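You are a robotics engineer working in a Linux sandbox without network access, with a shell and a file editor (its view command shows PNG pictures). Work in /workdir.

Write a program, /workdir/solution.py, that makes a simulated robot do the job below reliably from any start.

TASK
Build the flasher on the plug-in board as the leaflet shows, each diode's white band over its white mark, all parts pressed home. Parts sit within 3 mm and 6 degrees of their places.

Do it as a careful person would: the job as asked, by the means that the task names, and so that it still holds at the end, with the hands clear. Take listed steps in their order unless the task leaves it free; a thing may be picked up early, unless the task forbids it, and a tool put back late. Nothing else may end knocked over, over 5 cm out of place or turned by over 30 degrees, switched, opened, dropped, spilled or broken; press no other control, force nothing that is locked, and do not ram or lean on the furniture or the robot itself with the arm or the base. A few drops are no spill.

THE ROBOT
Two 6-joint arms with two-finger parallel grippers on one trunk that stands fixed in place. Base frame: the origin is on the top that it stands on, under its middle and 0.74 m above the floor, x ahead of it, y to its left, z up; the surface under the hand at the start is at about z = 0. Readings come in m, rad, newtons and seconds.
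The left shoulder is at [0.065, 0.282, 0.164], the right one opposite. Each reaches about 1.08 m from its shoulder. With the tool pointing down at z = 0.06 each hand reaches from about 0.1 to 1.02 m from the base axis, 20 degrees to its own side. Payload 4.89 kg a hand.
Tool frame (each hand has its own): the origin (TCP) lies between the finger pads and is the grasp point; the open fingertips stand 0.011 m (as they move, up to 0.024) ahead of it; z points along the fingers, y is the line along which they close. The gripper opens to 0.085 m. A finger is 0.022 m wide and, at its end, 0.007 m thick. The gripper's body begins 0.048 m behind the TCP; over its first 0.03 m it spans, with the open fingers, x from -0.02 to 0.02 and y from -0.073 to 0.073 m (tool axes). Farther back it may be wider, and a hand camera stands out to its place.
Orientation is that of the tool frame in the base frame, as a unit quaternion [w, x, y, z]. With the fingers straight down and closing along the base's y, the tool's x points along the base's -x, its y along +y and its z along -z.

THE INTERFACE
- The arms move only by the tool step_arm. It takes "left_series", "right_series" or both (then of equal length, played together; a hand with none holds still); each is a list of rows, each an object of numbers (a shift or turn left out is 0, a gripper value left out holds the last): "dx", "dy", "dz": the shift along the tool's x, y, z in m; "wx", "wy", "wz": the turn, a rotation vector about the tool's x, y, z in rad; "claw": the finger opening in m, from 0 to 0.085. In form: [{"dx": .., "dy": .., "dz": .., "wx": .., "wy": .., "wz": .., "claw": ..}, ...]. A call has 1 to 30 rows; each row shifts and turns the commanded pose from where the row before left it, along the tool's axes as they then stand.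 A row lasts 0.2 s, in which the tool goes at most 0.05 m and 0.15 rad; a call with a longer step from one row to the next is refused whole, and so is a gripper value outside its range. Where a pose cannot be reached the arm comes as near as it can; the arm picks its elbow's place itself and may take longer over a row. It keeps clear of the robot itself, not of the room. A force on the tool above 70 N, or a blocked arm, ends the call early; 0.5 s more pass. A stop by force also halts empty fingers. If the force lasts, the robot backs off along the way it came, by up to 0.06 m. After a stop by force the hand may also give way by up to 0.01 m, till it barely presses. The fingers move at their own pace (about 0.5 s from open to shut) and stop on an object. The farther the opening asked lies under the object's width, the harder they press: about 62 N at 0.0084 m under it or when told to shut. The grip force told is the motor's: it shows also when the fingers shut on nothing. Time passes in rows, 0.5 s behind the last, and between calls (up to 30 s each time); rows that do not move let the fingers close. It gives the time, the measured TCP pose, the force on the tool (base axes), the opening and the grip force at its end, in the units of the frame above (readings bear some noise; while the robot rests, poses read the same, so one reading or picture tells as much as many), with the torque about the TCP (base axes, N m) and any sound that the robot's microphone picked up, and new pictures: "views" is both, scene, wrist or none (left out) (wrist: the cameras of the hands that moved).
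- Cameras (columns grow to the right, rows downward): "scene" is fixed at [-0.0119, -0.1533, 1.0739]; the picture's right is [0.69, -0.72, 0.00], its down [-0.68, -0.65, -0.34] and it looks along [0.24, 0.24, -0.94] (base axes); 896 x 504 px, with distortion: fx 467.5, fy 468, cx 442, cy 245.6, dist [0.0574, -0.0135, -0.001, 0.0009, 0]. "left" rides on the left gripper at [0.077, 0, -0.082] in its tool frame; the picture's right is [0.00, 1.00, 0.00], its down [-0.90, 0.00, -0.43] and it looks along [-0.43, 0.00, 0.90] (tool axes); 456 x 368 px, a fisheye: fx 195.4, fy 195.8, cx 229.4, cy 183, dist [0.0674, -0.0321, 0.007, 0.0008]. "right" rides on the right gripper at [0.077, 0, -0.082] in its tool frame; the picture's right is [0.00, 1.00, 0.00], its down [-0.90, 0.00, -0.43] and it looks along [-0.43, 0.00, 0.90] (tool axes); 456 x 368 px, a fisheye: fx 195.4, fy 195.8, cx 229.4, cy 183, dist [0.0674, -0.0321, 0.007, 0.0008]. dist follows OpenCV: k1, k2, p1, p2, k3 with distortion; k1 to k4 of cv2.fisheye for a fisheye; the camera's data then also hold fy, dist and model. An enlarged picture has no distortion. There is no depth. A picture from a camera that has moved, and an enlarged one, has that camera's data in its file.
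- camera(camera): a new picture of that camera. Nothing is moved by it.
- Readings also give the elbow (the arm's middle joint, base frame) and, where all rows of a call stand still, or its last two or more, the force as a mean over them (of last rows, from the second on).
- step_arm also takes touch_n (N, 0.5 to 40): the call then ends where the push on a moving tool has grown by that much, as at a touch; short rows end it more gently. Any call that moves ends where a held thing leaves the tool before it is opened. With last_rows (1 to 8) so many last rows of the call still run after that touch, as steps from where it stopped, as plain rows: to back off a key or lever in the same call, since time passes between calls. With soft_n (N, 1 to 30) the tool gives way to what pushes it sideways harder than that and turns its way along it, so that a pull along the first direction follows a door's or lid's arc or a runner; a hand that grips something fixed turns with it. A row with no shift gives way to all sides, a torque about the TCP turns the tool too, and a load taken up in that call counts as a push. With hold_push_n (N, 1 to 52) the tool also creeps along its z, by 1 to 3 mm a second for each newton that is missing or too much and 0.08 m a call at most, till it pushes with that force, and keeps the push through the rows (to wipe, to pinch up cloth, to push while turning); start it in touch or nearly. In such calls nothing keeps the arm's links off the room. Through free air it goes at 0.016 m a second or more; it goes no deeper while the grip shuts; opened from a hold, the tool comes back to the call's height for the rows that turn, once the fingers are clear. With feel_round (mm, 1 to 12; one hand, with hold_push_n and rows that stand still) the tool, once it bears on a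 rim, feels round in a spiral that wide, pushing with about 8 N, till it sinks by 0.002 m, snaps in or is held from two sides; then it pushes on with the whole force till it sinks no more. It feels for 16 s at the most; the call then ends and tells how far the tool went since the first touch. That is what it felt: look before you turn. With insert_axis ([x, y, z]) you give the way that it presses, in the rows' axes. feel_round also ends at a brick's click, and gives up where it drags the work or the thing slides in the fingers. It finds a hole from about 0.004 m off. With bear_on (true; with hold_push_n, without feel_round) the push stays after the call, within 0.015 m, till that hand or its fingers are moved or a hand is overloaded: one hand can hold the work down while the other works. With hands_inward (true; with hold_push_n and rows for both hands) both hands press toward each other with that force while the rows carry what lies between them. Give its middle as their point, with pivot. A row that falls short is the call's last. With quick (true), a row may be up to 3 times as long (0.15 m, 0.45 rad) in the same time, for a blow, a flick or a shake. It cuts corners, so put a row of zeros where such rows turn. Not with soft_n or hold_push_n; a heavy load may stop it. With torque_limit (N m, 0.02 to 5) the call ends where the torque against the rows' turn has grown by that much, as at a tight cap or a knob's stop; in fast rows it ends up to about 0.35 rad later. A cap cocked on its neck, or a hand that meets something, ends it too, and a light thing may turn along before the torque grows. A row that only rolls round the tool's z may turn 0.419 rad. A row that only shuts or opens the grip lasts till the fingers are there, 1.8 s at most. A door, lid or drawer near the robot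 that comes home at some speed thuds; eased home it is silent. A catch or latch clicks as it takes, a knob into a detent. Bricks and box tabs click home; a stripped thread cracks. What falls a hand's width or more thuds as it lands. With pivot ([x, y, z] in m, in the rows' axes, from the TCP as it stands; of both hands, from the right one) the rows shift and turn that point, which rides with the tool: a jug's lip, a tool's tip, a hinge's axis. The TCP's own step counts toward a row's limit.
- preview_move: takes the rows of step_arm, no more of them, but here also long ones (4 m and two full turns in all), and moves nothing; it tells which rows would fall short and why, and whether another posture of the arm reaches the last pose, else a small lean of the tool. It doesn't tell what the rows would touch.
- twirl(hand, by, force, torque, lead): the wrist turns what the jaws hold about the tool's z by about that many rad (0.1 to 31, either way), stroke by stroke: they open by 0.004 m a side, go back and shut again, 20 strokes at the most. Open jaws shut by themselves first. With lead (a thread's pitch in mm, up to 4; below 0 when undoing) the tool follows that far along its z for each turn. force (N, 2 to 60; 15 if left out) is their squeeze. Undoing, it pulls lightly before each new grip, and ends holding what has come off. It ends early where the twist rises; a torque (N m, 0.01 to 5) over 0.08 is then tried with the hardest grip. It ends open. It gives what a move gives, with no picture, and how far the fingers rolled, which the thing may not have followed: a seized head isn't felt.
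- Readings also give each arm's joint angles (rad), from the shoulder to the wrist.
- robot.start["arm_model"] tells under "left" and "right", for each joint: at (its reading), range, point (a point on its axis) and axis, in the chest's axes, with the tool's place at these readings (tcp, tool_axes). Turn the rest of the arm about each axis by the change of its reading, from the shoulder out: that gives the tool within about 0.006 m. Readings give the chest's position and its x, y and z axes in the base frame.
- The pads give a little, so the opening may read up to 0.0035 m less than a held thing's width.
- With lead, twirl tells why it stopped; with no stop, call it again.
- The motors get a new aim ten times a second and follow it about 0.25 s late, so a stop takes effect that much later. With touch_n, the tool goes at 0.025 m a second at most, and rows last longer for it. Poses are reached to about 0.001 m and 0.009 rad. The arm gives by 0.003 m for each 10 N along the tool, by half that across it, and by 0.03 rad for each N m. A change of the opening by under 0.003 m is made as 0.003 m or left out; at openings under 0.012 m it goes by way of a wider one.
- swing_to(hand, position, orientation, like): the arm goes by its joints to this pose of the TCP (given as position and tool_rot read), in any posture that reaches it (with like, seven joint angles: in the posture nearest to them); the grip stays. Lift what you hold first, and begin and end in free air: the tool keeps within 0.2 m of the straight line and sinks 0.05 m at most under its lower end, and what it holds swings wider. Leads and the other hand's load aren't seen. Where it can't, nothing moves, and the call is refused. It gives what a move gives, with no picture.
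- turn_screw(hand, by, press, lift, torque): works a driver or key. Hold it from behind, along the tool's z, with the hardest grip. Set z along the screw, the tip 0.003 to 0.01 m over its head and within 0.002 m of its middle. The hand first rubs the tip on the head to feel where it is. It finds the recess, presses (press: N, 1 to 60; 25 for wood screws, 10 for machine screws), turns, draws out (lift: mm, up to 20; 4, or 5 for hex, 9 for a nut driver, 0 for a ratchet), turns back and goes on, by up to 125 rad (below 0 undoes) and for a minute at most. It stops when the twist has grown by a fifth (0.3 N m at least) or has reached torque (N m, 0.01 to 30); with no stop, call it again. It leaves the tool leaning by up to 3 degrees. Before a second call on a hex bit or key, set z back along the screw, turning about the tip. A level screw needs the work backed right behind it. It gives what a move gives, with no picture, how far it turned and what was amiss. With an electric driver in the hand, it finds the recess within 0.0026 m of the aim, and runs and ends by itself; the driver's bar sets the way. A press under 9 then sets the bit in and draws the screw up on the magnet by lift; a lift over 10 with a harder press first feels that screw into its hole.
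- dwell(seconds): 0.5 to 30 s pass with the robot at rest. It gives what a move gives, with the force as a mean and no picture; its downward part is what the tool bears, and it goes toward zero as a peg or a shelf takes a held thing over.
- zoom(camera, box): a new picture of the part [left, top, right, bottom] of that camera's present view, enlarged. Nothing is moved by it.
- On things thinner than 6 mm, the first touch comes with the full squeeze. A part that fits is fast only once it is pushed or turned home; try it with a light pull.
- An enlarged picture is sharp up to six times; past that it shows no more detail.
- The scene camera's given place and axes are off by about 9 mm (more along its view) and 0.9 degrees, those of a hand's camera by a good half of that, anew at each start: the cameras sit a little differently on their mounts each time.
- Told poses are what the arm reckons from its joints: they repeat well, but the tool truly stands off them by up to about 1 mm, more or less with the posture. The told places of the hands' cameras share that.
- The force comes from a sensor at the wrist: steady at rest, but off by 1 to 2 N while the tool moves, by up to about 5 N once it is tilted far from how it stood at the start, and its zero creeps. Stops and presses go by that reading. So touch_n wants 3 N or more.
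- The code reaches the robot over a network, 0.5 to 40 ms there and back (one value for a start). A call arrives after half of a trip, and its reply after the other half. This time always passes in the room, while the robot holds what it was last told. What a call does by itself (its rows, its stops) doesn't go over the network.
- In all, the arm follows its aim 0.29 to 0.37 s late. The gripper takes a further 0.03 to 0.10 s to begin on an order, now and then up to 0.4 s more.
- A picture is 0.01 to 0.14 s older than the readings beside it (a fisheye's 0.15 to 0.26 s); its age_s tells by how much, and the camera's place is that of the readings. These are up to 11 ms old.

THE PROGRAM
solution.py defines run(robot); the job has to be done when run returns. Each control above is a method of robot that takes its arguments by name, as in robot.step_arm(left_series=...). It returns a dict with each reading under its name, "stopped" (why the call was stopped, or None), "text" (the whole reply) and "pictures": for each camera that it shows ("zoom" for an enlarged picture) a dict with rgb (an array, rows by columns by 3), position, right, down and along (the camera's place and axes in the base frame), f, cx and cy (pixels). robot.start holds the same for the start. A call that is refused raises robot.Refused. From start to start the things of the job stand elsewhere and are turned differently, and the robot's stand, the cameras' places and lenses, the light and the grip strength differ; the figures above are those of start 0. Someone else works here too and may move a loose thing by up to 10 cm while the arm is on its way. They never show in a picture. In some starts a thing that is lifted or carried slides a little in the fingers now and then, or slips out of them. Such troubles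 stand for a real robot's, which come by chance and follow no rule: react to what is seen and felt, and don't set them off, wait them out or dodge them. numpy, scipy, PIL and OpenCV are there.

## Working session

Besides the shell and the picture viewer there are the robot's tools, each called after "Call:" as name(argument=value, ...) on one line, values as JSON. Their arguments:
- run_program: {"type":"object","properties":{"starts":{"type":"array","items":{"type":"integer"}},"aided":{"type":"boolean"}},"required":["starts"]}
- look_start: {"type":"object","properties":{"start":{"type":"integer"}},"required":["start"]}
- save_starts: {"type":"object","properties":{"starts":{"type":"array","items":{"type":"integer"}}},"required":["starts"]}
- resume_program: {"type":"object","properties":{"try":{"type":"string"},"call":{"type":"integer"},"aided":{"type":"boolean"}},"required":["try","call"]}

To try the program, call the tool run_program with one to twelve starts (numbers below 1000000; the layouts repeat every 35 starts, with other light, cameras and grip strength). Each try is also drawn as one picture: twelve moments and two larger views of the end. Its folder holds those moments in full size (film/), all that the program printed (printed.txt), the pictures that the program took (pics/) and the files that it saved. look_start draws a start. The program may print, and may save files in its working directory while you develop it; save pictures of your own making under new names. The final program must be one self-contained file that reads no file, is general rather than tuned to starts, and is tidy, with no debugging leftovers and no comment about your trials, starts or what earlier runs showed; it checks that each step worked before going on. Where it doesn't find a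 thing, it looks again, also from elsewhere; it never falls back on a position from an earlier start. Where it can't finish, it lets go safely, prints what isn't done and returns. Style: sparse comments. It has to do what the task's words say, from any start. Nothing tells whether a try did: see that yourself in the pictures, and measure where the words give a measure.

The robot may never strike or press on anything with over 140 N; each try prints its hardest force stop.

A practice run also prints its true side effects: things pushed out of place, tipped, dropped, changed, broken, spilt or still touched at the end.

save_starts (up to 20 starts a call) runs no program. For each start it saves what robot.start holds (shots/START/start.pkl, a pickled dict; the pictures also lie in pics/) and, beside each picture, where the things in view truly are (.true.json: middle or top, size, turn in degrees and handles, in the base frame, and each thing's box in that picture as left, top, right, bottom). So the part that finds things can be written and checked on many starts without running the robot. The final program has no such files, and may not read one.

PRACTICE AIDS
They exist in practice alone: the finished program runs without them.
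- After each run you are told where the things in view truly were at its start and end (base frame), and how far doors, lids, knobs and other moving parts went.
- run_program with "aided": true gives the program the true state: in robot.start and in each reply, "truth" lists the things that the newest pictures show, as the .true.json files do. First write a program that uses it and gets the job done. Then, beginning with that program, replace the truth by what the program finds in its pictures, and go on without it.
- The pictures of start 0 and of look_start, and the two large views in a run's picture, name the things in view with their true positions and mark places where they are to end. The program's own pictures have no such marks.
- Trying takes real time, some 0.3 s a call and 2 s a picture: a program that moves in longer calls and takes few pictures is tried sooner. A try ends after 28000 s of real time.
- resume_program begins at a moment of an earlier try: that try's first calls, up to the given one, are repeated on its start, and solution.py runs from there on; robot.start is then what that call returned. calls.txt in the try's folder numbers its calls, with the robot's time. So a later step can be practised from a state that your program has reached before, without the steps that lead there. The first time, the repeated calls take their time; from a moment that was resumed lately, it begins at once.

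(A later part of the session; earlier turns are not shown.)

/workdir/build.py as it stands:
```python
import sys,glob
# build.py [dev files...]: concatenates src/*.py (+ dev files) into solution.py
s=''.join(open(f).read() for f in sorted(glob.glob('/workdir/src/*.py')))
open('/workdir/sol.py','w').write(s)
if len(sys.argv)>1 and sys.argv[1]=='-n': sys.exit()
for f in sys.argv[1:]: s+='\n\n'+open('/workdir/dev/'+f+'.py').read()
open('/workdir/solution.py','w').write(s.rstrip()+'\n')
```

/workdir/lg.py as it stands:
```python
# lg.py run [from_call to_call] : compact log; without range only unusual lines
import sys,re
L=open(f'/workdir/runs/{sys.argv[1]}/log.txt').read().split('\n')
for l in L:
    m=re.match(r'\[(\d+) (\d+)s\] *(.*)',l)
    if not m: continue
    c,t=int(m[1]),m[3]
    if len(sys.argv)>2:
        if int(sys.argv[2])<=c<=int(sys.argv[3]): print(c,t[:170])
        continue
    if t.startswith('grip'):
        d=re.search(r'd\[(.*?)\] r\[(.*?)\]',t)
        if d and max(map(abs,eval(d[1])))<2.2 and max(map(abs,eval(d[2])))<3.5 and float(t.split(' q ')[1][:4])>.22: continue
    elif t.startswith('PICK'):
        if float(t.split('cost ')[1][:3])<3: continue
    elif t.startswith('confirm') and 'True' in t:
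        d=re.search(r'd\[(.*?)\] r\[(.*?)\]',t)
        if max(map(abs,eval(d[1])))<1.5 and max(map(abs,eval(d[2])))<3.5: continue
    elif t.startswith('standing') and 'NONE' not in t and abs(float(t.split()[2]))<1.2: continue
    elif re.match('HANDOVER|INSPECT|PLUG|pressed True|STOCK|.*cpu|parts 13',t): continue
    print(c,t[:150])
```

```bash
cd /workdir; for s in 53 58; do echo == $s; python3 lg.py 046_start$s | grep -v "^[0-9]* grip\|route" | cut -c1-130 | head -48; grep "ease_out" runs/046_start$s/follow.txt | cut -c1-170; done
```

```text
== 53
162 FAKE amiss white
169 FAKE amiss white
169 REFRESH [234.3, -107.4, 34.2] 0.08
183 EASE OUT
188 step_arm {'right_series': 5} None ['heard: pop']
189 free
238 step_arm {'right_series': 5, 'hold_push_n': 12, 'feel_round': 4, 'insert_axis': 3} stopped in row 5 (right hand): it sank and 
245 standing white 1.3 [138, 139]
309 FAKE amiss black
315 FAKE amiss black
315 REFRESH [268.3, -153.3, 34.2] 0.08
327 EASE OUT
332 step_arm {'right_series': 4} None ['heard: pop']
333 free
522 FAKE amiss red
528 FAKE amiss red
528 REFRESH [348.1, 40.7, 34.2] 0.08
542 EASE OUT
547 step_arm {'left_series': 5} None ['heard: pop']
548 free
566 standing red 1.3 [232, 233]
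603 FAKE amiss blue
610 FAKE amiss blue
610 REFRESH [398.3, -94.2, 34.2] 0.08
625 EASE OUT
630 step_arm {'right_series': 6, 'touch_n': 15} None ['heard: pop']
630 free
687 confirm beige True views [268] d[0.0, -0.0, -0.8] r[-5.7, -0.4, 0.2] lead 32 
755 REVIEW
761 standing green 1.4 [288, 289, 290]
188 221.4 r ease_out 5 {'pushing': True} [234.2, -107.9, 64.4] miss [-0.3, -0.2, -0.1] 0.31 F [-0.2, -0.2, -1.2] w 18.0
332 480.1 r ease_out 4 {'pushing': True} [269.3, -153.8, 63.9] miss [0.1, -0.3, 0.5] 0.42 F [0.6, 0.7, -1.2] w 30.4
547 834.1 l ease_out 5 {'pushing': True} [347.6, 40.4, 63.6] miss [-0.3, -0.1, -0.4] 0.51 F [1.0, 0.6, -1.3] w 18.0
629 977.5 r ease_out 5 {'pushing': True} [398.8, -94.7, 58.0] miss [-0.5, -0.1, -6.6] 0.31 F [0.8, -1.4, -9.5] w 18.0
== 58
163 FAKE amiss white
170 FAKE amiss white
170 REFRESH [184.5, -11.4, 35.3] 0.08
183 step_arm {'left_series': 6, 'touch_n': 15} None ['heard: pop']
233 confirm white True views [141] d[-0.9, 0.9, 0.7] r[6.6, 0.9, 4.8] lead 50 
261 step_arm {'right_series': 5, 'hold_push_n': 12, 'feel_round': 4, 'insert_axis': 3} stopped in row 5 (right hand): it sank and 
304 FAKE amiss black
311 FAKE amiss black
311 REFRESH [218.6, 46.6, 35.3] 0.08
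324 step_arm {'right_series': 7, 'touch_n': 15} None ['heard: pop']
341 PICK black right z cost 5.8 tilt 0 open 47 [310.5, -225.1, 15.2] up [-0. -1. -0.] lead 16
347 no way
347 LAY right
354 confirm black True views [174] d[0.9, 0.1, -2.4] r[-0.0, -1.6, 0.0] lead 49 
430 PICK beige left rough cost 5.9 tilt 0 open 52 [299.6, 107.9, 20.7] up [-0.27  0.79  0.55] lead 15
437 LAY left
442 REFRESH [355.6, 190.6, 41.3] 0.07
448 confirm beige False views [197, 198, 199] d[0.0, 0.0, 0.0] r[0.0, 0.0, 0.0] lead 15 [355.6, 190.6, 41.3]
515 FAKE amiss red
522 FAKE amiss red
522 REFRESH [298.6, 40.5, 35.3] 0.08
534 EASE OUT
539 step_arm {'left_series': 6, 'touch_n': 15} None ['heard: pop']
539 free
626 FAKE amiss blue
633 FAKE amiss blue
633 REFRESH [348.5, -94.5, 35.3] 0.08
648 EASE OUT
653 step_arm {'right_series': 5} None ['heard: pop']
654 free
667 step_arm {'right_series': 5, 'hold_push_n': 12, 'feel_round': 4, 'insert_axis': 3} stopped in row 5 (right hand): it sank and 
739 step_arm {'right_series': 5, 'hold_push_n': 12, 'feel_round': 4, 'insert_axis': 3} stopped in row 5 (right hand): it sank and 
746 PICK beige right rough cost 5.1 tilt 0 open 66 [362.1, -222.8, 9.2] up [-0. -1.  0.] lead 19
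752 LAY right
757 REFRESH [355.4, -309.2, 29.8] 0.07
796 REVIEW
538 860.4 l ease_out 5 {'pushing': True} [297.9, 40.6, 61.6] miss [-0.3, -0.1, -3.1] 0.28 F [0.5, -1.9, -7.6] w 17.9
653 1068.6 r ease_out 5 {'pushing': True} [348.3, -93.7, 65.1] miss [-0.4, 0.0, -0.0] 0.27 F [0.4, -0.4, -0.8] w 17.9
```

```bash
cd /workdir
python3 lg.py 046_start53 226 246 | cut -c1-150; for r in "248 266" "655 672" "728 744"; do python3 lg.py 046_start58 $r | cut -c1-150; done; grep -c feel_round runs/033_*/log.txt | tr '\n' ' '
```

```text
226 grip r view 134 q 0.28 lead 22 d[0.4, -0.4, -0.1] r[0.1, -1.4, -0.1] at [-0.5, 0.4, 18.0] other d[-0.5, 0.6, -0.7]
229 INSPECT
232 grip r view 136 q 0.23 lead 16 d[0.0, -0.7, 0.1] r[0.1, -1.6, -0.1] at [-0.5, 1.1, 17.9] other d[0.4, -0.8, -0.4]
233 PLUG right ('white', -96, 48, 90) sockets [0.3, -0.3, -0.0] view 137
238 step_arm {'right_series': 5, 'hold_push_n': 12, 'feel_round': 4, 'insert_axis': 3} stopped in row 5 (right hand): it sank and bears again, or is h
241 pressed True off [-0.0, -0.5, 0.1] on board [-95.4, 49.0, 12.6] F [-1.2 -1.4  4.8]
245 standing white 1.3 [138, 139]
245 PICK white right x cost 2.3 tilt 0 open 47 [182.1, 278.6, 8.9] up [-0. -1.  0.] lead 17
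250 grip r view 145 q 0.35 lead 44 d[0.0, 0.1, 0.8] r[1.0, -0.1, 0.1] at [0.3, -0.0, 15.7] other d[0.5, -0.3, -0.7]
251 INSPECT
254 grip r view 147 q 0.27 lead 42 d[0.1, -0.7, -1.2] r[-6.8, -0.2, 0.0] at [0.9, -0.2, 16.9] other d[1.7, -1.0, -0.5]
256 PLUG right ('white', -96, -48, 90) sockets [0.0, 0.3, -0.0] view 148
261 step_arm {'right_series': 5, 'hold_push_n': 12, 'feel_round': 4, 'insert_axis': 3} stopped in row 5 (right hand): it sank and bears again, or is h
264 pressed True off [-0.0, -0.2, -3.8] on board [-93.4, -48.8, 8.7] F [-1.2 -0.8  6.7]
657 grip r view 262 q 0.45 lead 15 d[0.1, -1.2, -5.5] r[0.1, 0.1, -0.2] at [0.1, 1.2, 15.3] other d[-0.3, -0.0, -1.1]
658 INSPECT
661 grip r view 264 q 0.37 lead 19 d[-0.8, -0.2, 0.9] r[0.1, 0.7, 0.2] at [-0.8, 1.3, 14.4] other d[0.3, -0.2, -1.5]
662 PLUG right ('blue', 68, -35, 0) sockets [-0.4, 0.0, -0.0] view 265
667 step_arm {'right_series': 5, 'hold_push_n': 12, 'feel_round': 4, 'insert_axis': 3} stopped in row 5 (right hand): it sank and bears again, or is h
670 pressed True off [0.0, 0.5, 1.1] on board [68.8, -34.7, 13.6] F [-0.2 -1.6  6. ]
728 grip r view 282 q 0.41 lead 37 d[-0.4, 1.3, 0.5] r[-0.1, -0.5, -0.2] at [0.4, 1.3, 17.3] other d[0.4, -0.3, -0.7]
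730 INSPECT
733 grip r view 284 q 0.30 lead 30 d[1.2, 0.0, 1.1] r[-0.1, -2.0, 0.2] at [-0.7, 1.3, 16.2] other d[-0.4, 0.3, -1.1]
734 PLUG right ('beige', 68, 100, 0) sockets [-0.3, 0.0, -0.0] view 285
739 step_arm {'right_series': 5, 'hold_push_n': 12, 'feel_round': 4, 'insert_axis': 3} stopped in row 5 (right hand): it sank and bears again, or is h
742 pressed True off [-0.7, 0.4, 1.2] on board [68.8, 100.0, 13.8] F [ 0.5 -1.9  5.7]
runs/033_start70/log.txt:0 runs/033_start71/log.txt:0 runs/033_start72/log.txt:0 runs/033_start73/log.txt:3 runs/033_start74/log.txt:1 runs/033_start75/log.txt:0 runs/033_start76/log.txt:1 runs/033_start77/log.txt:2 runs/033_start78/log.txt:1 runs/033_start79/log.txt:0 runs/033_start80/log.txt:1 runs/033_start81/log.txt:0 
```

```bash
cd /workdir; python3 build.py; cp solution.py v/final_047.py; awk 'length>120' solution.py; python3 unused.py; python3 build.py log
```

```text
unused def run
attrs never read set()
blank runs [] short gaps []
```

Call:
run_program(starts=[129,130,131,132,133,134,135,136,137,138,139,140])

```text
start 129: the program ran to its end; ended at 1020 s after 629 calls; force stops 0; side effects: none; picture: runs/047_start129/film.png
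truly, at the start (base frame, m): white link plug middle [0.281, 0.203, 0.009], turned 85.0 degrees; beige resistor middle [0.541, 0.293, 0.009], turned -79.0 degrees; red diode middle [0.24, 0.394, 0.009], turned 53.0 degrees; orange capacitor middle [0.196, 0.133, 0.009], turned 0.0 degrees; blue resistor middle [0.499, 0.027, 0.009], turned 122.0 degrees; white link plug middle [0.239, 0.204, 0.009], turned 89.0 degrees; black transistor middle [0.35, 0.199, 0.016], turned -2.0 degrees; orange capacitor middle [0.094, -0.083, 0.009], turned 176.0 degrees; blue resistor middle [0.502, -0.087, 0.009], turned -90.0 degrees; green diode middle [0.384, -0.126, 0.009], turned -94.0 degrees; white link plug middle [0.185, -0.214, 0.009], turned -128.0 degrees; beige resistor middle [0.469, -0.359, 0.009], turned -76.0 degrees; black transistor middle [0.496, -0.169, 0.015], turned 48.0 degrees; flasher leaflet middle [0.652, 0.01, 0.133], turned -94.0 degrees; parts holder middle [0.33, 0.29, 0.01], turned -90.0 degrees; parts holder middle [0.33, -0.21, 0.01], turned -90.0 degrees
truly, at the end (base frame, m): white link plug middle [0.284, 0.04, 0.028], turned 90.0 degrees; beige resistor middle [0.398, 0.14, 0.028], turned -90.0 degrees; red diode middle [0.348, 0.14, 0.028], turned -90.0 degrees; orange capacitor middle [0.312, 0.102, 0.028], turned 90.0 degrees; blue resistor middle [0.398, 0.005, 0.028], turned 90.0 degrees; white link plug middle [0.234, 0.088, 0.028], turned 90.0 degrees; black transistor middle [0.268, 0.146, 0.028], turned -90.0 degrees; orange capacitor middle [0.312, -0.022, 0.028], turned -90.0 degrees; blue resistor middle [0.398, 0.075, 0.028], turned 90.0 degrees; green diode middle [0.348, -0.06, 0.028], turned -90.0 degrees; white link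 plug middle [0.234, -0.008, 0.028], turned -90.0 degrees; beige resistor middle [0.398, -0.06, 0.028], turned -90.0 degrees; black transistor middle [0.268, -0.054, 0.028], turned -90.0 degrees; horseshoe core middle [0.43, -0.645, 0.036], turned -86.0 degrees; red coil middle [0.332, -0.67, 0.024], turned -96.0 degrees; thumb nut middle [0.305, -0.58, 0.007], turned -90.0 degrees
truly, parts that move: teal kit box right lid wing turns from 90 (shut) to 0 (open) degrees: 0 at the start, 0 to 0 on the way, 0 at the end; teal kit box left lid wing turns from 90 (shut) to 0 (open) degrees: 0 at the start, 0 to 0 on the way, 0 at the end
seated 13 cpu 59 wall 1027 robot 1020 {'feel': 2, 'the fingers got no hold': 1}

start 130: the program ran to its end; ended at 1095 s after 631 calls; force stops 0; side effects: none; picture: runs/047_start130/film.png
truly, at the start (base frame, m): white link plug middle [0.152, 0.13, 0.009], turned -102.0 degrees; beige resistor middle [0.156, 0.029, 0.009], turned 108.0 degrees; red diode middle [0.473, 0.282, 0.009], turned -89.0 degrees; orange capacitor middle [0.467, 0.158, 0.009], turned -174.0 degrees; blue resistor middle [0.238, 0.2, 0.009], turned -7.0 degrees; white link plug middle [0.305, 0.421, 0.009], turned -154.0 degrees; black transistor middle [0.117, 0.264, 0.015], turned 157.0 degrees; orange capacitor middle [0.38, -0.123, 0.009], turned -6.0 degrees; blue resistor middle [0.271, -0.359, 0.009], turned 23.0 degrees; green diode middle [0.109, -0.04, 0.009], turned -51.0 degrees; white link plug middle [0.151, -0.208, 0.009], turned 69.0 degrees; beige resistor middle [0.109, -0.289, 0.009], turned 17.0 degrees; black transistor middle [0.217, -0.126, 0.015], turned 9.0 degrees; flasher leaflet middle [0.632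, 0.088, 0.133], turned -98.0 degrees; parts holder middle [0.33, -0.21, 0.01], turned -90.0 degrees; parts holder middle [0.33, 0.29, 0.01], turned -90.0 degrees
truly, at the end (base frame, m): white link plug middle [0.234, 0.088, 0.028], turned 90.0 degrees; beige resistor middle [0.398, -0.06, 0.028], turned -90.0 degrees; red diode middle [0.348, 0.14, 0.029], turned -90.0 degrees; orange capacitor middle [0.312, -0.022, 0.028], turned -90.0 degrees; blue resistor middle [0.398, 0.075, 0.028], turned 90.0 degrees; white link plug middle [0.284, 0.04, 0.028], turned 90.0 degrees; black transistor middle [0.268, 0.146, 0.028], turned -90.0 degrees; orange capacitor middle [0.312, 0.102, 0.028], turned -90.0 degrees; blue resistor middle [0.398, 0.005, 0.028], turned 90.0 degrees; green diode middle [0.348, -0.06, 0.028], turned -90.0 degrees; white link plug middle [0.234, -0.008, 0.028], turned 90.0 degrees; beige resistor middle [0.398, 0.14, 0.028], turned -90.0 degrees; black transistor middle [0.268, -0.054, 0.028], turned -90.0 degrees; horseshoe core middle [0.43, -0.645, 0.036], turned -86.0 degrees; red coil middle [0.332, -0.67, 0.024], turned -96.0 degrees; thumb nut middle [0.305, -0.58, 0.007], turned -90.0 degrees
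truly, parts that move: teal kit box lid flap turns from 90 (shut) to 0 (open) degrees: 0 at the start, 0 to 0 on the way, 0 at the end
seated 13 cpu 58 wall 1073 robot 1096 {'short': 4, 'the fingers met something': 2}

start 131: the program ran to its end; ended at 993 s after 604 calls; force stops 0; side effects: none; picture: runs/047_start131/film.png
truly, at the start (base frame, m): white link plug middle [0.585, 0.359, 0.009], turned -47.0 degrees; beige resistor middle [0.16, 0.085, 0.009], turned -156.0 degrees; red diode middle [0.359, 0.394, 0.009], turned -16.0 degrees; orange capacitor middle [0.248, 0.364, 0.009], turned -163.0 degrees; blue resistor middle [0.156, 0.334, 0.009], turned 176.0 degrees; white link plug middle [0.093, 0.169, 0.009], turned 41.0 degrees; black transistor middle [0.2, 0.397, 0.015], turned -33.0 degrees; orange capacitor middle [0.486, -0.015, 0.009], turned -172.0 degrees; blue resistor middle [0.256, -0.304, 0.009], turned -177.0 degrees; green diode middle [0.471, -0.314, 0.009], turned -172.0 degrees; white link plug middle [0.12, -0.01, 0.009], turned -175.0 degrees; beige resistor middle [0.484, 0.053, 0.009], turned -147.0 degrees; black transistor middle [0.145, -0.089, 0.015], turned -1.0 degrees; flasher leaflet middle [0.644, 0.038, 0.133], turned -94.0 degrees; parts holder middle [0.33, -0.21, 0.01], turned -90.0 degrees; parts holder middle [0.342, 0.278, 0.01], turned -88.0 degrees
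truly, at the end (base frame, m): white link plug middle [0.234, -0.008, 0.028], turned -90.0 degrees; beige resistor middle [0.398, -0.06, 0.028], turned 90.0 degrees; red diode middle [0.348, 0.14, 0.028], turned -90.0 degrees; orange capacitor middle [0.312, 0.102, 0.028], turned -90.0 degrees; blue resistor middle [0.398, 0.075, 0.028], turned -90.0 degrees; white link plug middle [0.284, 0.04, 0.028], turned 90.0 degrees; black transistor middle [0.268, 0.146, 0.028], turned -90.0 degrees; orange capacitor middle [0.312, -0.022, 0.028], turned 90.0 degrees; blue resistor middle [0.398, 0.005, 0.028], turned 90.0 degrees; green diode middle [0.348, -0.06, 0.028], turned -90.0 degrees; white link plug middle [0.234, 0.088, 0.028], turned 90.0 degrees; beige resistor middle [0.398, 0.14, 0.028], turned -90.0 degrees; black transistor middle [0.268, -0.054, 0.028], turned -90.0 degrees; horseshoe core middle [0.43, -0.645, 0.036], turned -86.0 degrees; red coil middle [0.332, -0.67, 0.024], turned -96.0 degrees; thumb nut middle [0.305, -0.58, 0.007], turned -90.0 degrees
truly, parts that move: teal kit box lid flap turns from 90 (shut) to 0 (open) degrees: 0 at the start, 0 to 0 on the way, 0 at the end
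seated 13 cpu 57 wall 1011 robot 993 {'feel': 1}

start 132: the program ran to its end; ended at 1011 s after 602 calls; force stops 0; side effects: none; picture: runs/047_start132/film.png
truly, at the start (base frame, m): white link plug middle [0.038, 0.156, 0.009], turned 0.0 degrees; beige resistor middle [0.344, 0.428, 0.009], turned 19.0 degrees; red diode middle [0.486, 0.309, 0.009], turned 98.0 degrees; orange capacitor middle [0.073, 0.245, 0.009], turned -110.0 degrees; blue resistor middle [0.446, 0.205, 0.009], turned -156.0 degrees; white link plug middle [0.471, 0.155, 0.009], turned -82.0 degrees; black transistor middle [0.181, 0.179, 0.015], turned -72.0 degrees; orange capacitor middle [0.327, -0.124, 0.015], turned 2.0 degrees; blue resistor middle [0.215, -0.122, 0.009], turned -97.0 degrees; green diode middle [0.132, -0.159, 0.009], turned 106.0 degrees; white link plug middle [0.153, -0.31, 0.009], turned 179.0 degrees; beige resistor middle [0.135, -0.006, 0.009], turned 46.0 degrees; black transistor middle [0.085, -0.076, 0.015], turned -101.0 degrees; flasher leaflet middle [0.632, 0.001, 0.133], turned -82.0 degrees; parts holder middle [0.33, -0.21, 0.01], turned -90.0 degrees; parts holder middle [0.33, 0.29, 0.01], turned -90.0 degrees
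truly, at the end (base frame, m): white link plug middle [0.284, 0.04, 0.028], turned -90.0 degrees; beige resistor middle [0.398, -0.06, 0.028], turned 90.0 degrees; red diode middle [0.348, 0.14, 0.028], turned -90.0 degrees; orange capacitor middle [0.312, -0.022, 0.028], turned 90.0 degrees; blue resistor middle [0.398, 0.075, 0.028], turned 90.0 degrees; white link plug middle [0.234, 0.088, 0.028], turned 90.0 degrees; black transistor middle [0.268, 0.146, 0.028], turned -90.0 degrees; orange capacitor middle [0.312, 0.102, 0.028], turned 90.0 degrees; blue resistor middle [0.398, 0.005, 0.028], turned 90.0 degrees; green diode middle [0.348, -0.06, 0.029], turned -90.0 degrees; white link plug middle [0.234, -0.008, 0.028], turned -90.0 degrees; beige resistor middle [0.398, 0.14, 0.028], turned -90.0 degrees; black transistor middle [0.268, -0.054, 0.028], turned -90.0 degrees; horseshoe core middle [0.43, -0.645, 0.036], turned -86.0 degrees; red coil middle [0.332, -0.67, 0.024], turned -96.0 degrees; thumb nut middle [0.305, -0.58, 0.007], turned -90.0 degrees
truly, parts that move: teal kit box lid flap turns from 90 (shut) to 0 (open) degrees: 0 at the start, 0 to 0 on the way, 0 at the end; teal kit box left lid wing turns from 90 (shut) to 0 (open) degrees: 0 at the start, 0 to 0 on the way, 0 at the end
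seated 13 cpu 58 wall 1027 robot 1011 {'slip': 1}

start 133: the program ran to its end; ended at 1053 s after 630 calls; force stops 0; side effects: none; picture: runs/047_start133/film.png
truly, at the start (base frame, m): white link plug middle [0.138, 0.172, 0.009], turned 91.0 degrees; beige resistor middle [0.446, 0.257, 0.009], turned 79.0 degrees; red diode middle [0.17, 0.361, 0.009], turned -16.0 degrees; orange capacitor middle [0.423, 0.116, 0.009], turned -36.0 degrees; blue resistor middle [0.317, 0.158, 0.009], turned -64.0 degrees; white link plug middle [0.343, 0.342, 0.009], turned -13.0 degrees; black transistor middle [0.048, 0.086, 0.015], turned -81.0 degrees; orange capacitor middle [0.309, -0.175, 0.01], turned -100.0 degrees; blue resistor middle [0.051, -0.266, 0.009], turned -48.0 degrees; green diode middle [0.113, -0.141, 0.009], turned 65.0 degrees; white link plug middle [0.238, -0.358, 0.009], turned 2.0 degrees; beige resistor middle [0.437, -0.012, 0.009], turned -9.0 degrees; black transistor middle [0.044, -0.143, 0.015], turned 105.0 degrees; flasher leaflet middle [0.581, -0.024, 0.133], turned -88.0 degrees; parts holder middle [0.28, 0.24, 0.01], turned -90.0 degrees; parts holder middle [0.28, -0.26, 0.01], turned -90.0 degrees
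truly, at the end (base frame, m): white link plug middle [0.184, -0.058, 0.028], turned 90.0 degrees; beige resistor middle [0.348, 0.09, 0.028], turned -90.0 degrees; red diode middle [0.298, 0.09, 0.028], turned -90.0 degrees; orange capacitor middle [0.262, -0.072, 0.028], turned -90.0 degrees; blue resistor middle [0.348, -0.045, 0.028], turned -90.0 degrees; white link plug middle [0.234, -0.01, 0.028], turned -90.0 degrees; black transistor middle [0.218, -0.104, 0.028], turned -90.0 degrees; orange capacitor middle [0.262, 0.052, 0.028], turned -90.0 degrees; blue resistor middle [0.348, 0.025, 0.028], turned 90.0 degrees; green diode middle [0.298, -0.11, 0.028], turned -90.0 degrees; white link plug middle [0.184, 0.038, 0.028], turned -90.0 degrees; beige resistor middle [0.348, -0.11, 0.028], turned -90.0 degrees; black transistor middle [0.218, 0.096, 0.028], turned -90.0 degrees; horseshoe core middle [0.38, -0.695, 0.036], turned -86.0 degrees
truly, parts that move: teal kit box lid turns from 90 (shut) to 0 (open) degrees: 0 at the start, 0 to 0 on the way, 0 at the end; teal kit box lid flap turns from 90 (shut) to 0 (open) degrees: 0 at the start, 0 to 0 on the way, 0 at the end; teal kit box right lid wing turns from 90 (shut) to 0 (open) degrees: 0 at the start, 0 to 0 on the way, 0 at the end
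seated 13 cpu 65 wall 1068 robot 1053 {'feel': 1, 'slip': 2}

start 134: the program ran to its end; ended at 980 s after 589 calls; force stops 0; side effects: none; picture: runs/047_start134/film.png
truly, at the start (base frame, m): white link plug middle [0.477, 0.083, 0.009], turned 46.0 degrees; beige resistor middle [0.109, 0.006, 0.009], turned 45.0 degrees; red diode middle [0.222, 0.102, 0.009], turned -29.0 degrees; orange capacitor middle [0.154, 0.257, 0.009], turned 37.0 degrees; blue resistor middle [0.43, 0.291, 0.009], turned 88.0 degrees; white link plug middle [0.493, -0.048, 0.009], turned -4.0 degrees; black transistor middle [0.304, 0.331, 0.015], turned -117.0 degrees; orange capacitor middle [0.185, 0.015, 0.009], turned -178.0 degrees; blue resistor middle [0.438, -0.227, 0.009], turned 179.0 degrees; green diode middle [0.108, -0.184, 0.009], turned 109.0 degrees; white link plug middle [0.162, -0.081, 0.009], turned -25.0 degrees; beige resistor middle [0.447, -0.441, 0.009], turned -163.0 degrees; flasher leaflet middle [0.646, -0.091, 0.133], turned -96.0 degrees; parts holder middle [0.33, 0.19, 0.01], turned -90.0 degrees; parts holder middle [0.33, -0.31, 0.01], turned -90.0 degrees
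truly, at the end (base frame, m): white link plug middle [0.284, -0.06, 0.028], turned 90.0 degrees; beige resistor middle [0.398, 0.04, 0.028], turned 90.0 degrees; red diode middle [0.348, 0.04, 0.028], turned -90.0 degrees; orange capacitor middle [0.312, -0.122, 0.028], turned 90.0 degrees; blue resistor middle [0.398, -0.025, 0.028], turned 90.0 degrees; white link plug middle [0.234, -0.012, 0.028], turned -90.0 degrees; black transistor middle [0.268, 0.046, 0.028], turned -90.0 degrees; orange capacitor middle [0.312, 0.002, 0.028], turned -90.0 degrees; blue resistor middle [0.398, -0.095, 0.028], turned 90.0 degrees; green diode middle [0.348, -0.16, 0.028], turned -90.0 degrees; white link plug middle [0.234, -0.108, 0.028], turned 90.0 degrees; beige resistor middle [0.398, -0.16, 0.028], turned 90.0 degrees; black transistor middle [0.268, -0.154, 0.028], turned -90.0 degrees; horseshoe core middle [0.43, -0.745, 0.036], turned -86.0 degrees; thumb nut middle [0.305, -0.68, 0.007], turned -90.0 degrees
truly, parts that move: teal kit box lid flap turns from 90 (shut) to 0 (open) degrees: 0 at the start, 0 to 0 on the way, 0 at the end
seated 13 cpu 57 wall 1005 robot 980 {}

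start 135: the program ran to its end; ended at 995 s after 596 calls; force stops 0; side effects: none; picture: runs/047_start135/film.png
truly, at the start (base frame, m): white link plug middle [0.279, 0.335, 0.009], turned -87.0 degrees; beige resistor middle [0.531, 0.265, 0.009], turned -167.0 degrees; red diode middle [0.28, 0.166, 0.021], turned 91.0 degrees; orange capacitor middle [0.471, 0.15, 0.009], turned -174.0 degrees; blue resistor middle [0.482, 0.089, 0.009], turned -157.0 degrees; white link plug middle [0.499, 0.029, 0.009], turned 64.0 degrees; black transistor middle [0.392, 0.358, 0.015], turned 154.0 degrees; orange capacitor middle [0.002, -0.177, 0.009], turned -126.0 degrees; blue resistor middle [0.147, 0.016, 0.009], turned -124.0 degrees; green diode middle [0.489, -0.076, 0.009], turned -3.0 degrees; white link plug middle [0.115, -0.23, 0.009], turned 13.0 degrees; beige resistor middle [0.491, -0.204, 0.009], turned -34.0 degrees; black transistor middle [0.168, -0.074, 0.015], turned -27.0 degrees; flasher leaflet middle [0.642, -0.032, 0.133], turned -91.0 degrees; parts holder middle [0.33, -0.26, 0.01], turned -90.0 degrees; parts holder middle [0.33, 0.24, 0.01], turned -90.0 degrees
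truly, at the end (base frame, m): white link plug middle [0.234, 0.038, 0.028], turned 90.0 degrees; beige resistor middle [0.398, 0.09, 0.028], turned -90.0 degrees; red diode middle [0.348, 0.09, 0.028], turned -90.0 degrees; orange capacitor middle [0.312, -0.072, 0.028], turned 90.0 degrees; blue resistor middle [0.398, -0.045, 0.028], turned 90.0 degrees; white link plug middle [0.284, -0.01, 0.028], turned 90.0 degrees; black transistor middle [0.268, -0.104, 0.028], turned -90.0 degrees; orange capacitor middle [0.312, 0.052, 0.028], turned -90.0 degrees; blue resistor middle [0.398, 0.025, 0.028], turned 90.0 degrees; green diode middle [0.348, -0.11, 0.028], turned -90.0 degrees; white link plug middle [0.234, -0.058, 0.028], turned -90.0 degrees; beige resistor middle [0.398, -0.11, 0.028], turned -90.0 degrees; black transistor middle [0.268, 0.096, 0.028], turned -90.0 degrees; horseshoe core middle [0.43, -0.695, 0.036], turned -86.0 degrees; thumb nut middle [0.305, -0.63, 0.007], turned -90.0 degrees; red coil middle [0.332, -0.72, 0.024], turned -96.0 degrees
truly, parts that move: teal kit box lid turns from 90 (shut) to 0 (open) degrees: 0 at the start, 0 to 0 on the way, 0 at the end; teal kit box right lid wing turns from 90 (shut) to 0 (open) degrees: 0 at the start, 0 to 0 on the way, 0 at the end; teal kit box lid flap turns from 90 (shut) to 0 (open) degrees: 0 at the start, 0 to 0 on the way, 0 at the end
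seated 13 cpu 62 wall 980 robot 995 {'slip': 1, 'feel': 2}

start 136: the program ran to its end; ended at 925 s after 571 calls; force stops 0; side effects: none; picture: runs/047_start136/film.png
truly, at the start (base frame, m): white link plug middle [0.475, 0.184, 0.009], turned 102.0 degrees; beige resistor middle [0.172, 0.319, 0.009], turned 102.0 degrees; red diode middle [0.322, 0.326, 0.009], turned 150.0 degrees; orange capacitor middle [0.361, 0.159, 0.009], turned 91.0 degrees; blue resistor middle [0.608, 0.244, 0.009], turned 172.0 degrees; white link plug middle [0.474, 0.118, 0.009], turned 45.0 degrees; black transistor middle [0.162, 0.091, 0.015], turned 8.0 degrees; orange capacitor middle [0.505, -0.232, 0.009], turned 121.0 degrees; blue resistor middle [0.331, -0.17, 0.026], turned -90.0 degrees; green diode middle [0.098, -0.249, 0.009], turned 39.0 degrees; white link plug middle [0.153, 0.015, 0.009], turned -84.0 degrees; beige resistor middle [0.151, -0.155, 0.009], turned 155.0 degrees; black transistor middle [0.467, -0.04, 0.015], turned -170.0 degrees; flasher leaflet middle [0.656, -0.041, 0.133], turned -89.0 degrees; parts holder middle [0.33, -0.26, 0.01], turned -90.0 degrees; parts holder middle [0.33, 0.24, 0.01], turned -90.0 degrees
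truly, at the end (base frame, m): white link plug middle [0.234, 0.038, 0.028], turned 90.0 degrees; beige resistor middle [0.398, -0.11, 0.028], turned -90.0 degrees; red diode middle [0.348, 0.09, 0.029], turned -90.0 degrees; orange capacitor middle [0.312, -0.072, 0.028], turned 90.0 degrees; blue resistor middle [0.398, 0.025, 0.028], turned 90.0 degrees; white link plug middle [0.284, -0.01, 0.028], turned 90.0 degrees; black transistor middle [0.268, -0.104, 0.028], turned -90.0 degrees; orange capacitor middle [0.312, 0.052, 0.028], turned -90.0 degrees; blue resistor middle [0.398, -0.045, 0.028], turned -90.0 degrees; green diode middle [0.348, -0.11, 0.028], turned -90.0 degrees; white link plug middle [0.234, -0.058, 0.028], turned 90.0 degrees; beige resistor middle [0.398, 0.09, 0.028], turned -90.0 degrees; black transistor middle [0.268, 0.096, 0.028], turned -90.0 degrees; horseshoe core middle [0.43, -0.695, 0.036], turned -86.0 degrees; thumb nut middle [0.305, -0.63, 0.007], turned -90.0 degrees; red coil middle [0.332, -0.72, 0.024], turned -96.0 degrees
truly, parts that move: teal kit box left lid wing turns from 90 (shut) to 0 (open) degrees: 0 at the start, 0 to 0 on the way, 0 at the end; teal kit box lid flap turns from 90 (shut) to 0 (open) degrees: 0 at the start, 0 to 0 on the way, 0 at the end; teal kit box lid turns from 90 (shut) to 0 (open) degrees: 0 at the start, 0 to 0 on the way, 0 at the end
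seated 13 cpu 57 wall 948 robot 925 {'the link plug is not where it was': 1, 'feel': 1}

start 137: the program ran to its end; ended at 1020 s after 631 calls; force stops 0; side effects: none; picture: runs/047_start137/film.png
truly, at the start (base frame, m): white link plug middle [0.278, 0.23, 0.009], turned 68.0 degrees; beige resistor middle [0.183, -0.163, 0.009], turned 103.0 degrees; red diode middle [0.489, 0.162, 0.009], turned -145.0 degrees; orange capacitor middle [0.471, 0.025, 0.009], turned -3.0 degrees; blue resistor middle [0.478, -0.159, 0.009], turned 69.0 degrees; white link plug middle [0.416, 0.26, 0.009], turned 43.0 degrees; black transistor middle [0.08, 0.053, 0.015], turned 51.0 degrees; orange capacitor middle [0.349, -0.298, 0.009], turned -176.0 degrees; blue resistor middle [0.204, -0.498, 0.009], turned -65.0 degrees; green diode middle [0.482, -0.062, 0.009], turned -20.0 degrees; beige resistor middle [0.475, -0.364, 0.009], turned -108.0 degrees; black transistor middle [0.466, -0.248, 0.015], turned 118.0 degrees; flasher leaflet middle [0.628, -0.177, 0.133], turned -92.0 degrees; parts holder middle [0.312, -0.38, 0.01], turned -91.0 degrees; parts holder middle [0.33, 0.14, 0.01], turned -90.0 degrees
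truly, at the end (base frame, m): white link plug middle [0.284, -0.11, 0.028], turned -90.0 degrees; beige resistor middle [0.398, -0.21, 0.028], turned 90.0 degrees; red diode middle [0.348, -0.01, 0.028], turned -90.0 degrees; orange capacitor middle [0.312, -0.172, 0.028], turned 90.0 degrees; blue resistor middle [0.398, -0.145, 0.028], turned 90.0 degrees; white link plug middle [0.234, -0.158, 0.028], turned 90.0 degrees; black transistor middle [0.268, -0.204, 0.028], turned -90.0 degrees; orange capacitor middle [0.312, -0.048, 0.028], turned -90.0 degrees; blue resistor middle [0.398, -0.075, 0.028], turned -90.0 degrees; green diode middle [0.348, -0.21, 0.028], turned -90.0 degrees; white link plug middle [0.234, -0.062, 0.028], turned 90.0 degrees; beige resistor middle [0.398, -0.01, 0.028], turned -90.0 degrees; black transistor middle [0.268, -0.004, 0.028], turned -90.0 degrees
truly, parts that move: teal kit box lid turns from 90 (shut) to 0 (open) degrees: 0 at the start, 0 to 0 on the way, 0 at the end; teal kit box back wall turns from 90 (shut) to 0 (open) degrees: -0 at the start, -0 to -0 on the way, -0 at the end; teal kit box left lid wing turns from 90 (shut) to 0 (open) degrees: 0 at the start, 0 to 0 on the way, 0 at the end; teal kit box lid flap turns from 90 (shut) to 0 (open) degrees: 0 at the start, 0 to 0 on the way, 0 at the end
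seated 13 cpu 60 wall 1025 robot 1020 {'short': 3, 'the fingers met something': 1}

start 138: the program ran to its end; ended at 980 s after 602 calls; force stops 0; side effects: none; picture: runs/047_start138/film.png
truly, at the start (base frame, m): white link plug middle [0.174, 0.222, 0.009], turned -61.0 degrees; beige resistor middle [0.098, -0.042, 0.009], turned 9.0 degrees; red diode middle [0.48, 0.158, 0.009], turned -99.0 degrees; orange capacitor middle [0.443, 0.317, 0.009], turned -11.0 degrees; blue resistor middle [0.114, 0.168, 0.009], turned 99.0 degrees; white link plug middle [0.091, 0.097, 0.009], turned 152.0 degrees; black transistor middle [0.301, 0.299, 0.015], turned 57.0 degrees; orange capacitor middle [0.175, -0.158, 0.009], turned 169.0 degrees; blue resistor middle [0.292, -0.411, 0.009], turned 29.0 degrees; green diode middle [0.471, -0.181, 0.009], turned 80.0 degrees; white link plug middle [0.265, -0.221, 0.009], turned 2.0 degrees; beige resistor middle [0.466, 0.056, 0.009], turned 97.0 degrees; black transistor middle [0.09, -0.278, 0.015], turned 67.0 degrees; flasher leaflet middle [0.639, -0.015, 0.133], turned -97.0 degrees; parts holder middle [0.33, -0.31, 0.01], turned -90.0 degrees; parts holder middle [0.33, 0.19, 0.01], turned -90.0 degrees
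truly, at the end (base frame, m): white link plug middle [0.234, -0.012, 0.028], turned -90.0 degrees; beige resistor middle [0.398, 0.04, 0.028], turned -90.0 degrees; red diode middle [0.348, 0.04, 0.028], turned -90.0 degrees; orange capacitor middle [0.312, -0.122, 0.028], turned -90.0 degrees; blue resistor middle [0.398, -0.025, 0.028], turned -90.0 degrees; white link plug middle [0.234, -0.108, 0.028], turned 90.0 degrees; black transistor middle [0.268, -0.154, 0.028], turned -90.0 degrees; orange capacitor middle [0.312, 0.002, 0.028], turned 90.0 degrees; blue resistor middle [0.398, -0.095, 0.028], turned -90.0 degrees; green diode middle [0.348, -0.16, 0.028], turned -90.0 degrees; white link plug middle [0.284, -0.06, 0.028], turned -90.0 degrees; beige resistor middle [0.398, -0.16, 0.028], turned 90.0 degrees; black transistor middle [0.268, 0.046, 0.028], turned -90.0 degrees; horseshoe core middle [0.43, -0.745, 0.036], turned -86.0 degrees; thumb nut middle [0.305, -0.68, 0.007], turned -90.0 degrees
truly, parts that move: teal kit box lid turns from 90 (shut) to 0 (open) degrees: 0 at the start, 0 to 0 on the way, 0 at the end; teal kit box right lid wing turns from 90 (shut) to 0 (open) degrees: 0 at the start, 0 to 0 on the way, 0 at the end
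seated 13 cpu 55 wall 987 robot 980 {'feel': 1, 'the red diode is not where it was': 1}

start 139: the program ran to its end; ended at 1012 s after 603 calls; force stops 0; side effects: none; picture: runs/047_start139/film.png
truly, at the start (base frame, m): white link plug middle [0.418, 0.28, 0.009], turned -151.0 degrees; beige resistor middle [0.341, 0.302, 0.009], turned -35.0 degrees; red diode middle [0.411, 0.104, 0.009], turned -55.0 degrees; orange capacitor middle [0.113, -0.001, 0.009], turned 150.0 degrees; blue resistor middle [0.261, 0.338, 0.009], turned 28.0 degrees; white link plug middle [0.143, 0.103, 0.009], turned 109.0 degrees; black transistor middle [0.474, 0.169, 0.015], turned 177.0 degrees; orange capacitor middle [0.164, -0.351, 0.009], turned -129.0 degrees; blue resistor middle [0.543, -0.257, 0.009], turned 28.0 degrees; green diode middle [0.079, -0.128, 0.009], turned 173.0 degrees; white link plug middle [0.157, -0.102, 0.009], turned -72.0 degrees; beige resistor middle [0.381, -0.438, 0.009], turned 53.0 degrees; black transistor middle [0.088, -0.243, 0.015], turned 76.0 degrees; parts holder middle [0.323, -0.325, 0.01], turned -86.0 degrees; flasher leaflet middle [0.632, 0.015, 0.133], turned -96.0 degrees
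truly, at the end (base frame, m): white link plug middle [0.234, -0.108, 0.028], turned 90.0 degrees; beige resistor middle [0.398, -0.16, 0.028], turned 90.0 degrees; red diode middle [0.348, 0.04, 0.028], turned -90.0 degrees; orange capacitor middle [0.312, -0.122, 0.028], turned -90.0 degrees; blue resistor middle [0.398, -0.025, 0.028], turned 90.0 degrees; white link plug middle [0.284, -0.06, 0.028], turned 90.0 degrees; black transistor middle [0.268, 0.046, 0.028], turned -90.0 degrees; orange capacitor middle [0.312, 0.002, 0.028], turned 90.0 degrees; blue resistor middle [0.398, -0.095, 0.028], turned -90.0 degrees; green diode middle [0.348, -0.16, 0.028], turned -90.0 degrees; white link plug middle [0.234, -0.012, 0.028], turned -90.0 degrees; beige resistor middle [0.398, 0.04, 0.028], turned -90.0 degrees; black transistor middle [0.268, -0.154, 0.028], turned -90.0 degrees; horseshoe core middle [0.43, -0.745, 0.036], turned -86.0 degrees; thumb nut middle [0.305, -0.68, 0.007], turned -90.0 degrees
truly, parts that move: teal kit box right lid wing turns from 90 (shut) to 0 (open) degrees: 0 at the start, 0 to 0 on the way, 0 at the end; teal kit box lid turns from 90 (shut) to 0 (open) degrees: 0 at the start, 0 to 0 on the way, 0 at the end; teal kit box right back ear turns from 90 (shut) to 0 (open) degrees: 0 at the start, 0 to 0 on the way, 0 at the end; teal kit box lid flap turns from 90 (shut) to 0 (open) degrees: 0 at the start, 0 to 0 on the way, 0 at the end
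seated 13 cpu 54 wall 1006 robot 1012 {}

start 140: the program ran to its end; ended at 1021 s after 609 calls; force stops 0; side effects: none; picture: runs/047_start140/film.png
truly, at the start (base frame, m): white link plug middle [0.186, 0.359, 0.009], turned 96.0 degrees; beige resistor middle [0.395, 0.113, 0.009], turned 117.0 degrees; red diode middle [0.089, 0.205, 0.009], turned 109.0 degrees; orange capacitor middle [0.074, 0.15, 0.009], turned -90.0 degrees; blue resistor middle [0.267, 0.396, 0.009], turned 157.0 degrees; white link plug middle [0.398, -0.055, 0.009], turned -107.0 degrees; black transistor middle [0.392, 0.025, 0.015], turned 68.0 degrees; orange capacitor middle [0.403, -0.281, 0.009], turned 124.0 degrees; blue resistor middle [0.089, -0.149, 0.009], turned 23.0 degrees; green diode middle [0.072, 0.085, 0.009], turned 175.0 degrees; white link plug middle [0.001, -0.217, 0.009], turned 46.0 degrees; beige resistor middle [0.313, -0.171, 0.021], turned 135.0 degrees; black transistor middle [0.349, -0.381, 0.015], turned -38.0 degrees; flasher leaflet middle [0.544, -0.017, 0.133], turned -87.0 degrees
truly, at the end (base frame, m): white link plug middle [0.134, 0.038, 0.028], turned 90.0 degrees; beige resistor middle [0.298, 0.09, 0.028], turned -90.0 degrees; red diode middle [0.248, 0.09, 0.028], turned -90.0 degrees; orange capacitor middle [0.212, -0.072, 0.028], turned -90.0 degrees; blue resistor middle [0.298, -0.045, 0.028], turned 90.0 degrees; white link plug middle [0.184, -0.01, 0.028], turned -90.0 degrees; black transistor middle [0.168, 0.096, 0.028], turned -90.0 degrees; orange capacitor middle [0.212, 0.052, 0.028], turned -90.0 degrees; blue resistor middle [0.298, 0.025, 0.028], turned -90.0 degrees;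 green diode middle [0.248, -0.11, 0.028], turned -90.0 degrees; white link plug middle [0.134, -0.058, 0.028], turned -90.0 degrees; beige resistor middle [0.298, -0.11, 0.028], turned 90.0 degrees; black transistor middle [0.168, -0.104, 0.028], turned -90.0 degrees; horseshoe core middle [0.33, -0.695, 0.036], turned -86.0 degrees
truly, parts that move: teal kit box right lid wing turns from 90 (shut) to 0 (open) degrees: 0 at the start, 0 to 0 on the way, 0 at the end; teal kit box lid flap turns from 90 (shut) to 0 (open) degrees: 0 at the start, 0 to 0 on the way, 0 at the end; teal kit box left lid wing turns from 90 (shut) to 0 (open) degrees: 0 at the start, 0 to 0 on the way, 0 at the end
seated 13 cpu 63 wall 1029 robot 1021 {'the link plug is not where it was': 1, 'feel': 2}
```

```bash
cd /workdir; for s in 129 130 137; do echo == $s; python3 lg.py 047_start$s | grep -v "^[0-9]* grip\|standing" | cut -c1-230 | head -30; done
```

```text
== 129
169 PICK white left rough cost 7.1 tilt 0 open 55 [244.3, 204.9, 9.0] up [ 0.  1. -0.] lead 3
176 LAY left
181 REFRESH [303.4, 290.5, 29.2] 0.07
187 confirm white False views [123, 124, 125] d[0.0, 0.0, 0.0] r[0.0, 0.0, 0.0] lead 14 [303.4, 290.5, 29.2]
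250 step_arm {'right_series': 5, 'hold_push_n': 12, 'feel_round': 4, 'insert_axis': 3} stopped in row 5 (right hand): it sank and bears again, or is held 
290 PICK black left z cost 4.1 tilt 0 open 55 [355.4, 199.3, 15.1] up [ 0. -1. -0.] lead 24
296 no way
296 LAY left
398 step_arm {'right_series': 5, 'hold_push_n': 12, 'feel_round': 4, 'insert_axis': 3} stopped in row 5 (right hand): it sank and bears again, or is held 
547 REFRESH [538.0, 300.7, 9.0] 0.14
553 fetch raised Setback the fingers got no hold
621 REVIEW
== 130
276 PICK black right x cost 3.5 tilt 15 open 48 [209.6, -127.2, 15.0] up [-0. -1. -0.] lead 33
517 confirm beige True views [221] d[0.1, 0.4, -0.5] r[-5.5, -0.6, -0.1] lead 37 
549 PICK beige left x cost 3.1 tilt 30 open 52 [101.2, -292.2, 8.9] up [-0. -1.  0.] lead 13
555 step_arm {'left_series': 4, 'touch_n': 6} None ["left hand out of reach, approached as far as the arm can: row 3 (row 3: the arm would meet the robot'
556 step_arm {'left_series': 2, 'touch_n': 6} None ["left hand out of reach, approached as far as the arm can: row 1 (row 1: the arm would meet the robot'
557 REFRESH [101.6, -292.0, 9.0] 0.08
563 fetch raised Setback the fingers met something
563 PICK beige left x cost 3.5 tilt 30 open 52 [101.7, -291.7, 8.9] up [-0. -1.  0.] lead 45
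568 step_arm {'left_series': 4, 'touch_n': 6} None ["left hand out of reach, approached as far as the arm can: row 3 (row 3: the arm would meet the robot'
569 step_arm {'left_series': 2, 'touch_n': 6} None ["left hand out of reach, approached as far as the arm can: row 1 (row 1: the arm would meet the robot'
570 REFRESH [101.6, -291.7, 9.0] 0.08
576 fetch raised Setback the fingers met something
576 PICK beige right z cost 5.0 tilt 45 open 55 [101.4, -291.8, 9.0] up [ 0. -1.  0.] lead 45
585 no way
585 LAY right
622 REVIEW
== 137
197 PICK white left x cost 4.3 tilt 45 open 52 [65.7, -307.7, 8.9] up [0. 1. 0.] lead 15
203 step_arm {'left_series': 4, 'touch_n': 6} None ["left hand out of reach, approached as far as the arm can: row 1 (row 1: the arm would meet the robot'
204 step_arm {'left_series': 3, 'touch_n': 6} None ["left hand out of reach, approached as far as the arm can: row 1 (row 1: the arm would meet the robot'
205 REFRESH [65.7, -307.8, 9.0] 0.08
211 fetch raised Setback the fingers met something
211 PICK white right z cost 5.0 tilt 45 open 55 [65.5, -307.7, 8.8] up [0. 1. 0.] lead 37
220 step_arm {'right_series': 7, 'touch_n': 15} None ["right hand out of reach, approached as far as the arm can: row 2 (row 2: the arm would meet the rob
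220 no way
220 LAY right
494 PICK blue right x cost 4.6 tilt 45 open 52 [205.7, -505.1, 8.9] up [-0. -1.  0.] lead 24
500 no way
500 LAY right
575 PICK beige right z cost 4.0 tilt 0 open 55 [183.7, -171.3, 8.9] up [-0.  1.  0.] lead 16
582 no way
582 LAY right
623 REVIEW
```

```bash
cd /workdir; python3 build.py; cmp solution.py v/final_047.py && echo same; grep -n "#" solution.py | grep -v "# ------" | cut -c1-150; grep -n "open(\|print(\|pickle\|truth" solution.py
```

```text
same
17:# The board's frame: origin in the middle of its top, x toward the +9 V rail, y to the left.
23:# The leaflet's steps: colour, place on the board (mm) and the turn of the part's long axis (degrees).
37:# A part's frame: origin in the middle of its body, x along it, pins toward -z, a diode's band toward -x.
130:# A solid is a rounded box, held as one row: middle (3), axes (9), half size (3), radius of the rounding.
282:GUARD = 0.024  # the robot refuses to bring its links closer than this to a hand
576:# Colours against the board's grey: log(red / green), log(blue / green), log(green).
1525:# A hold is the tool's pose in the part's frame. A pick without a width takes the part by its corners.
2149:        print(f"Not finished: {reason}. Not plugged in: {missing or 'nothing, but the last check is missing'}.")
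```

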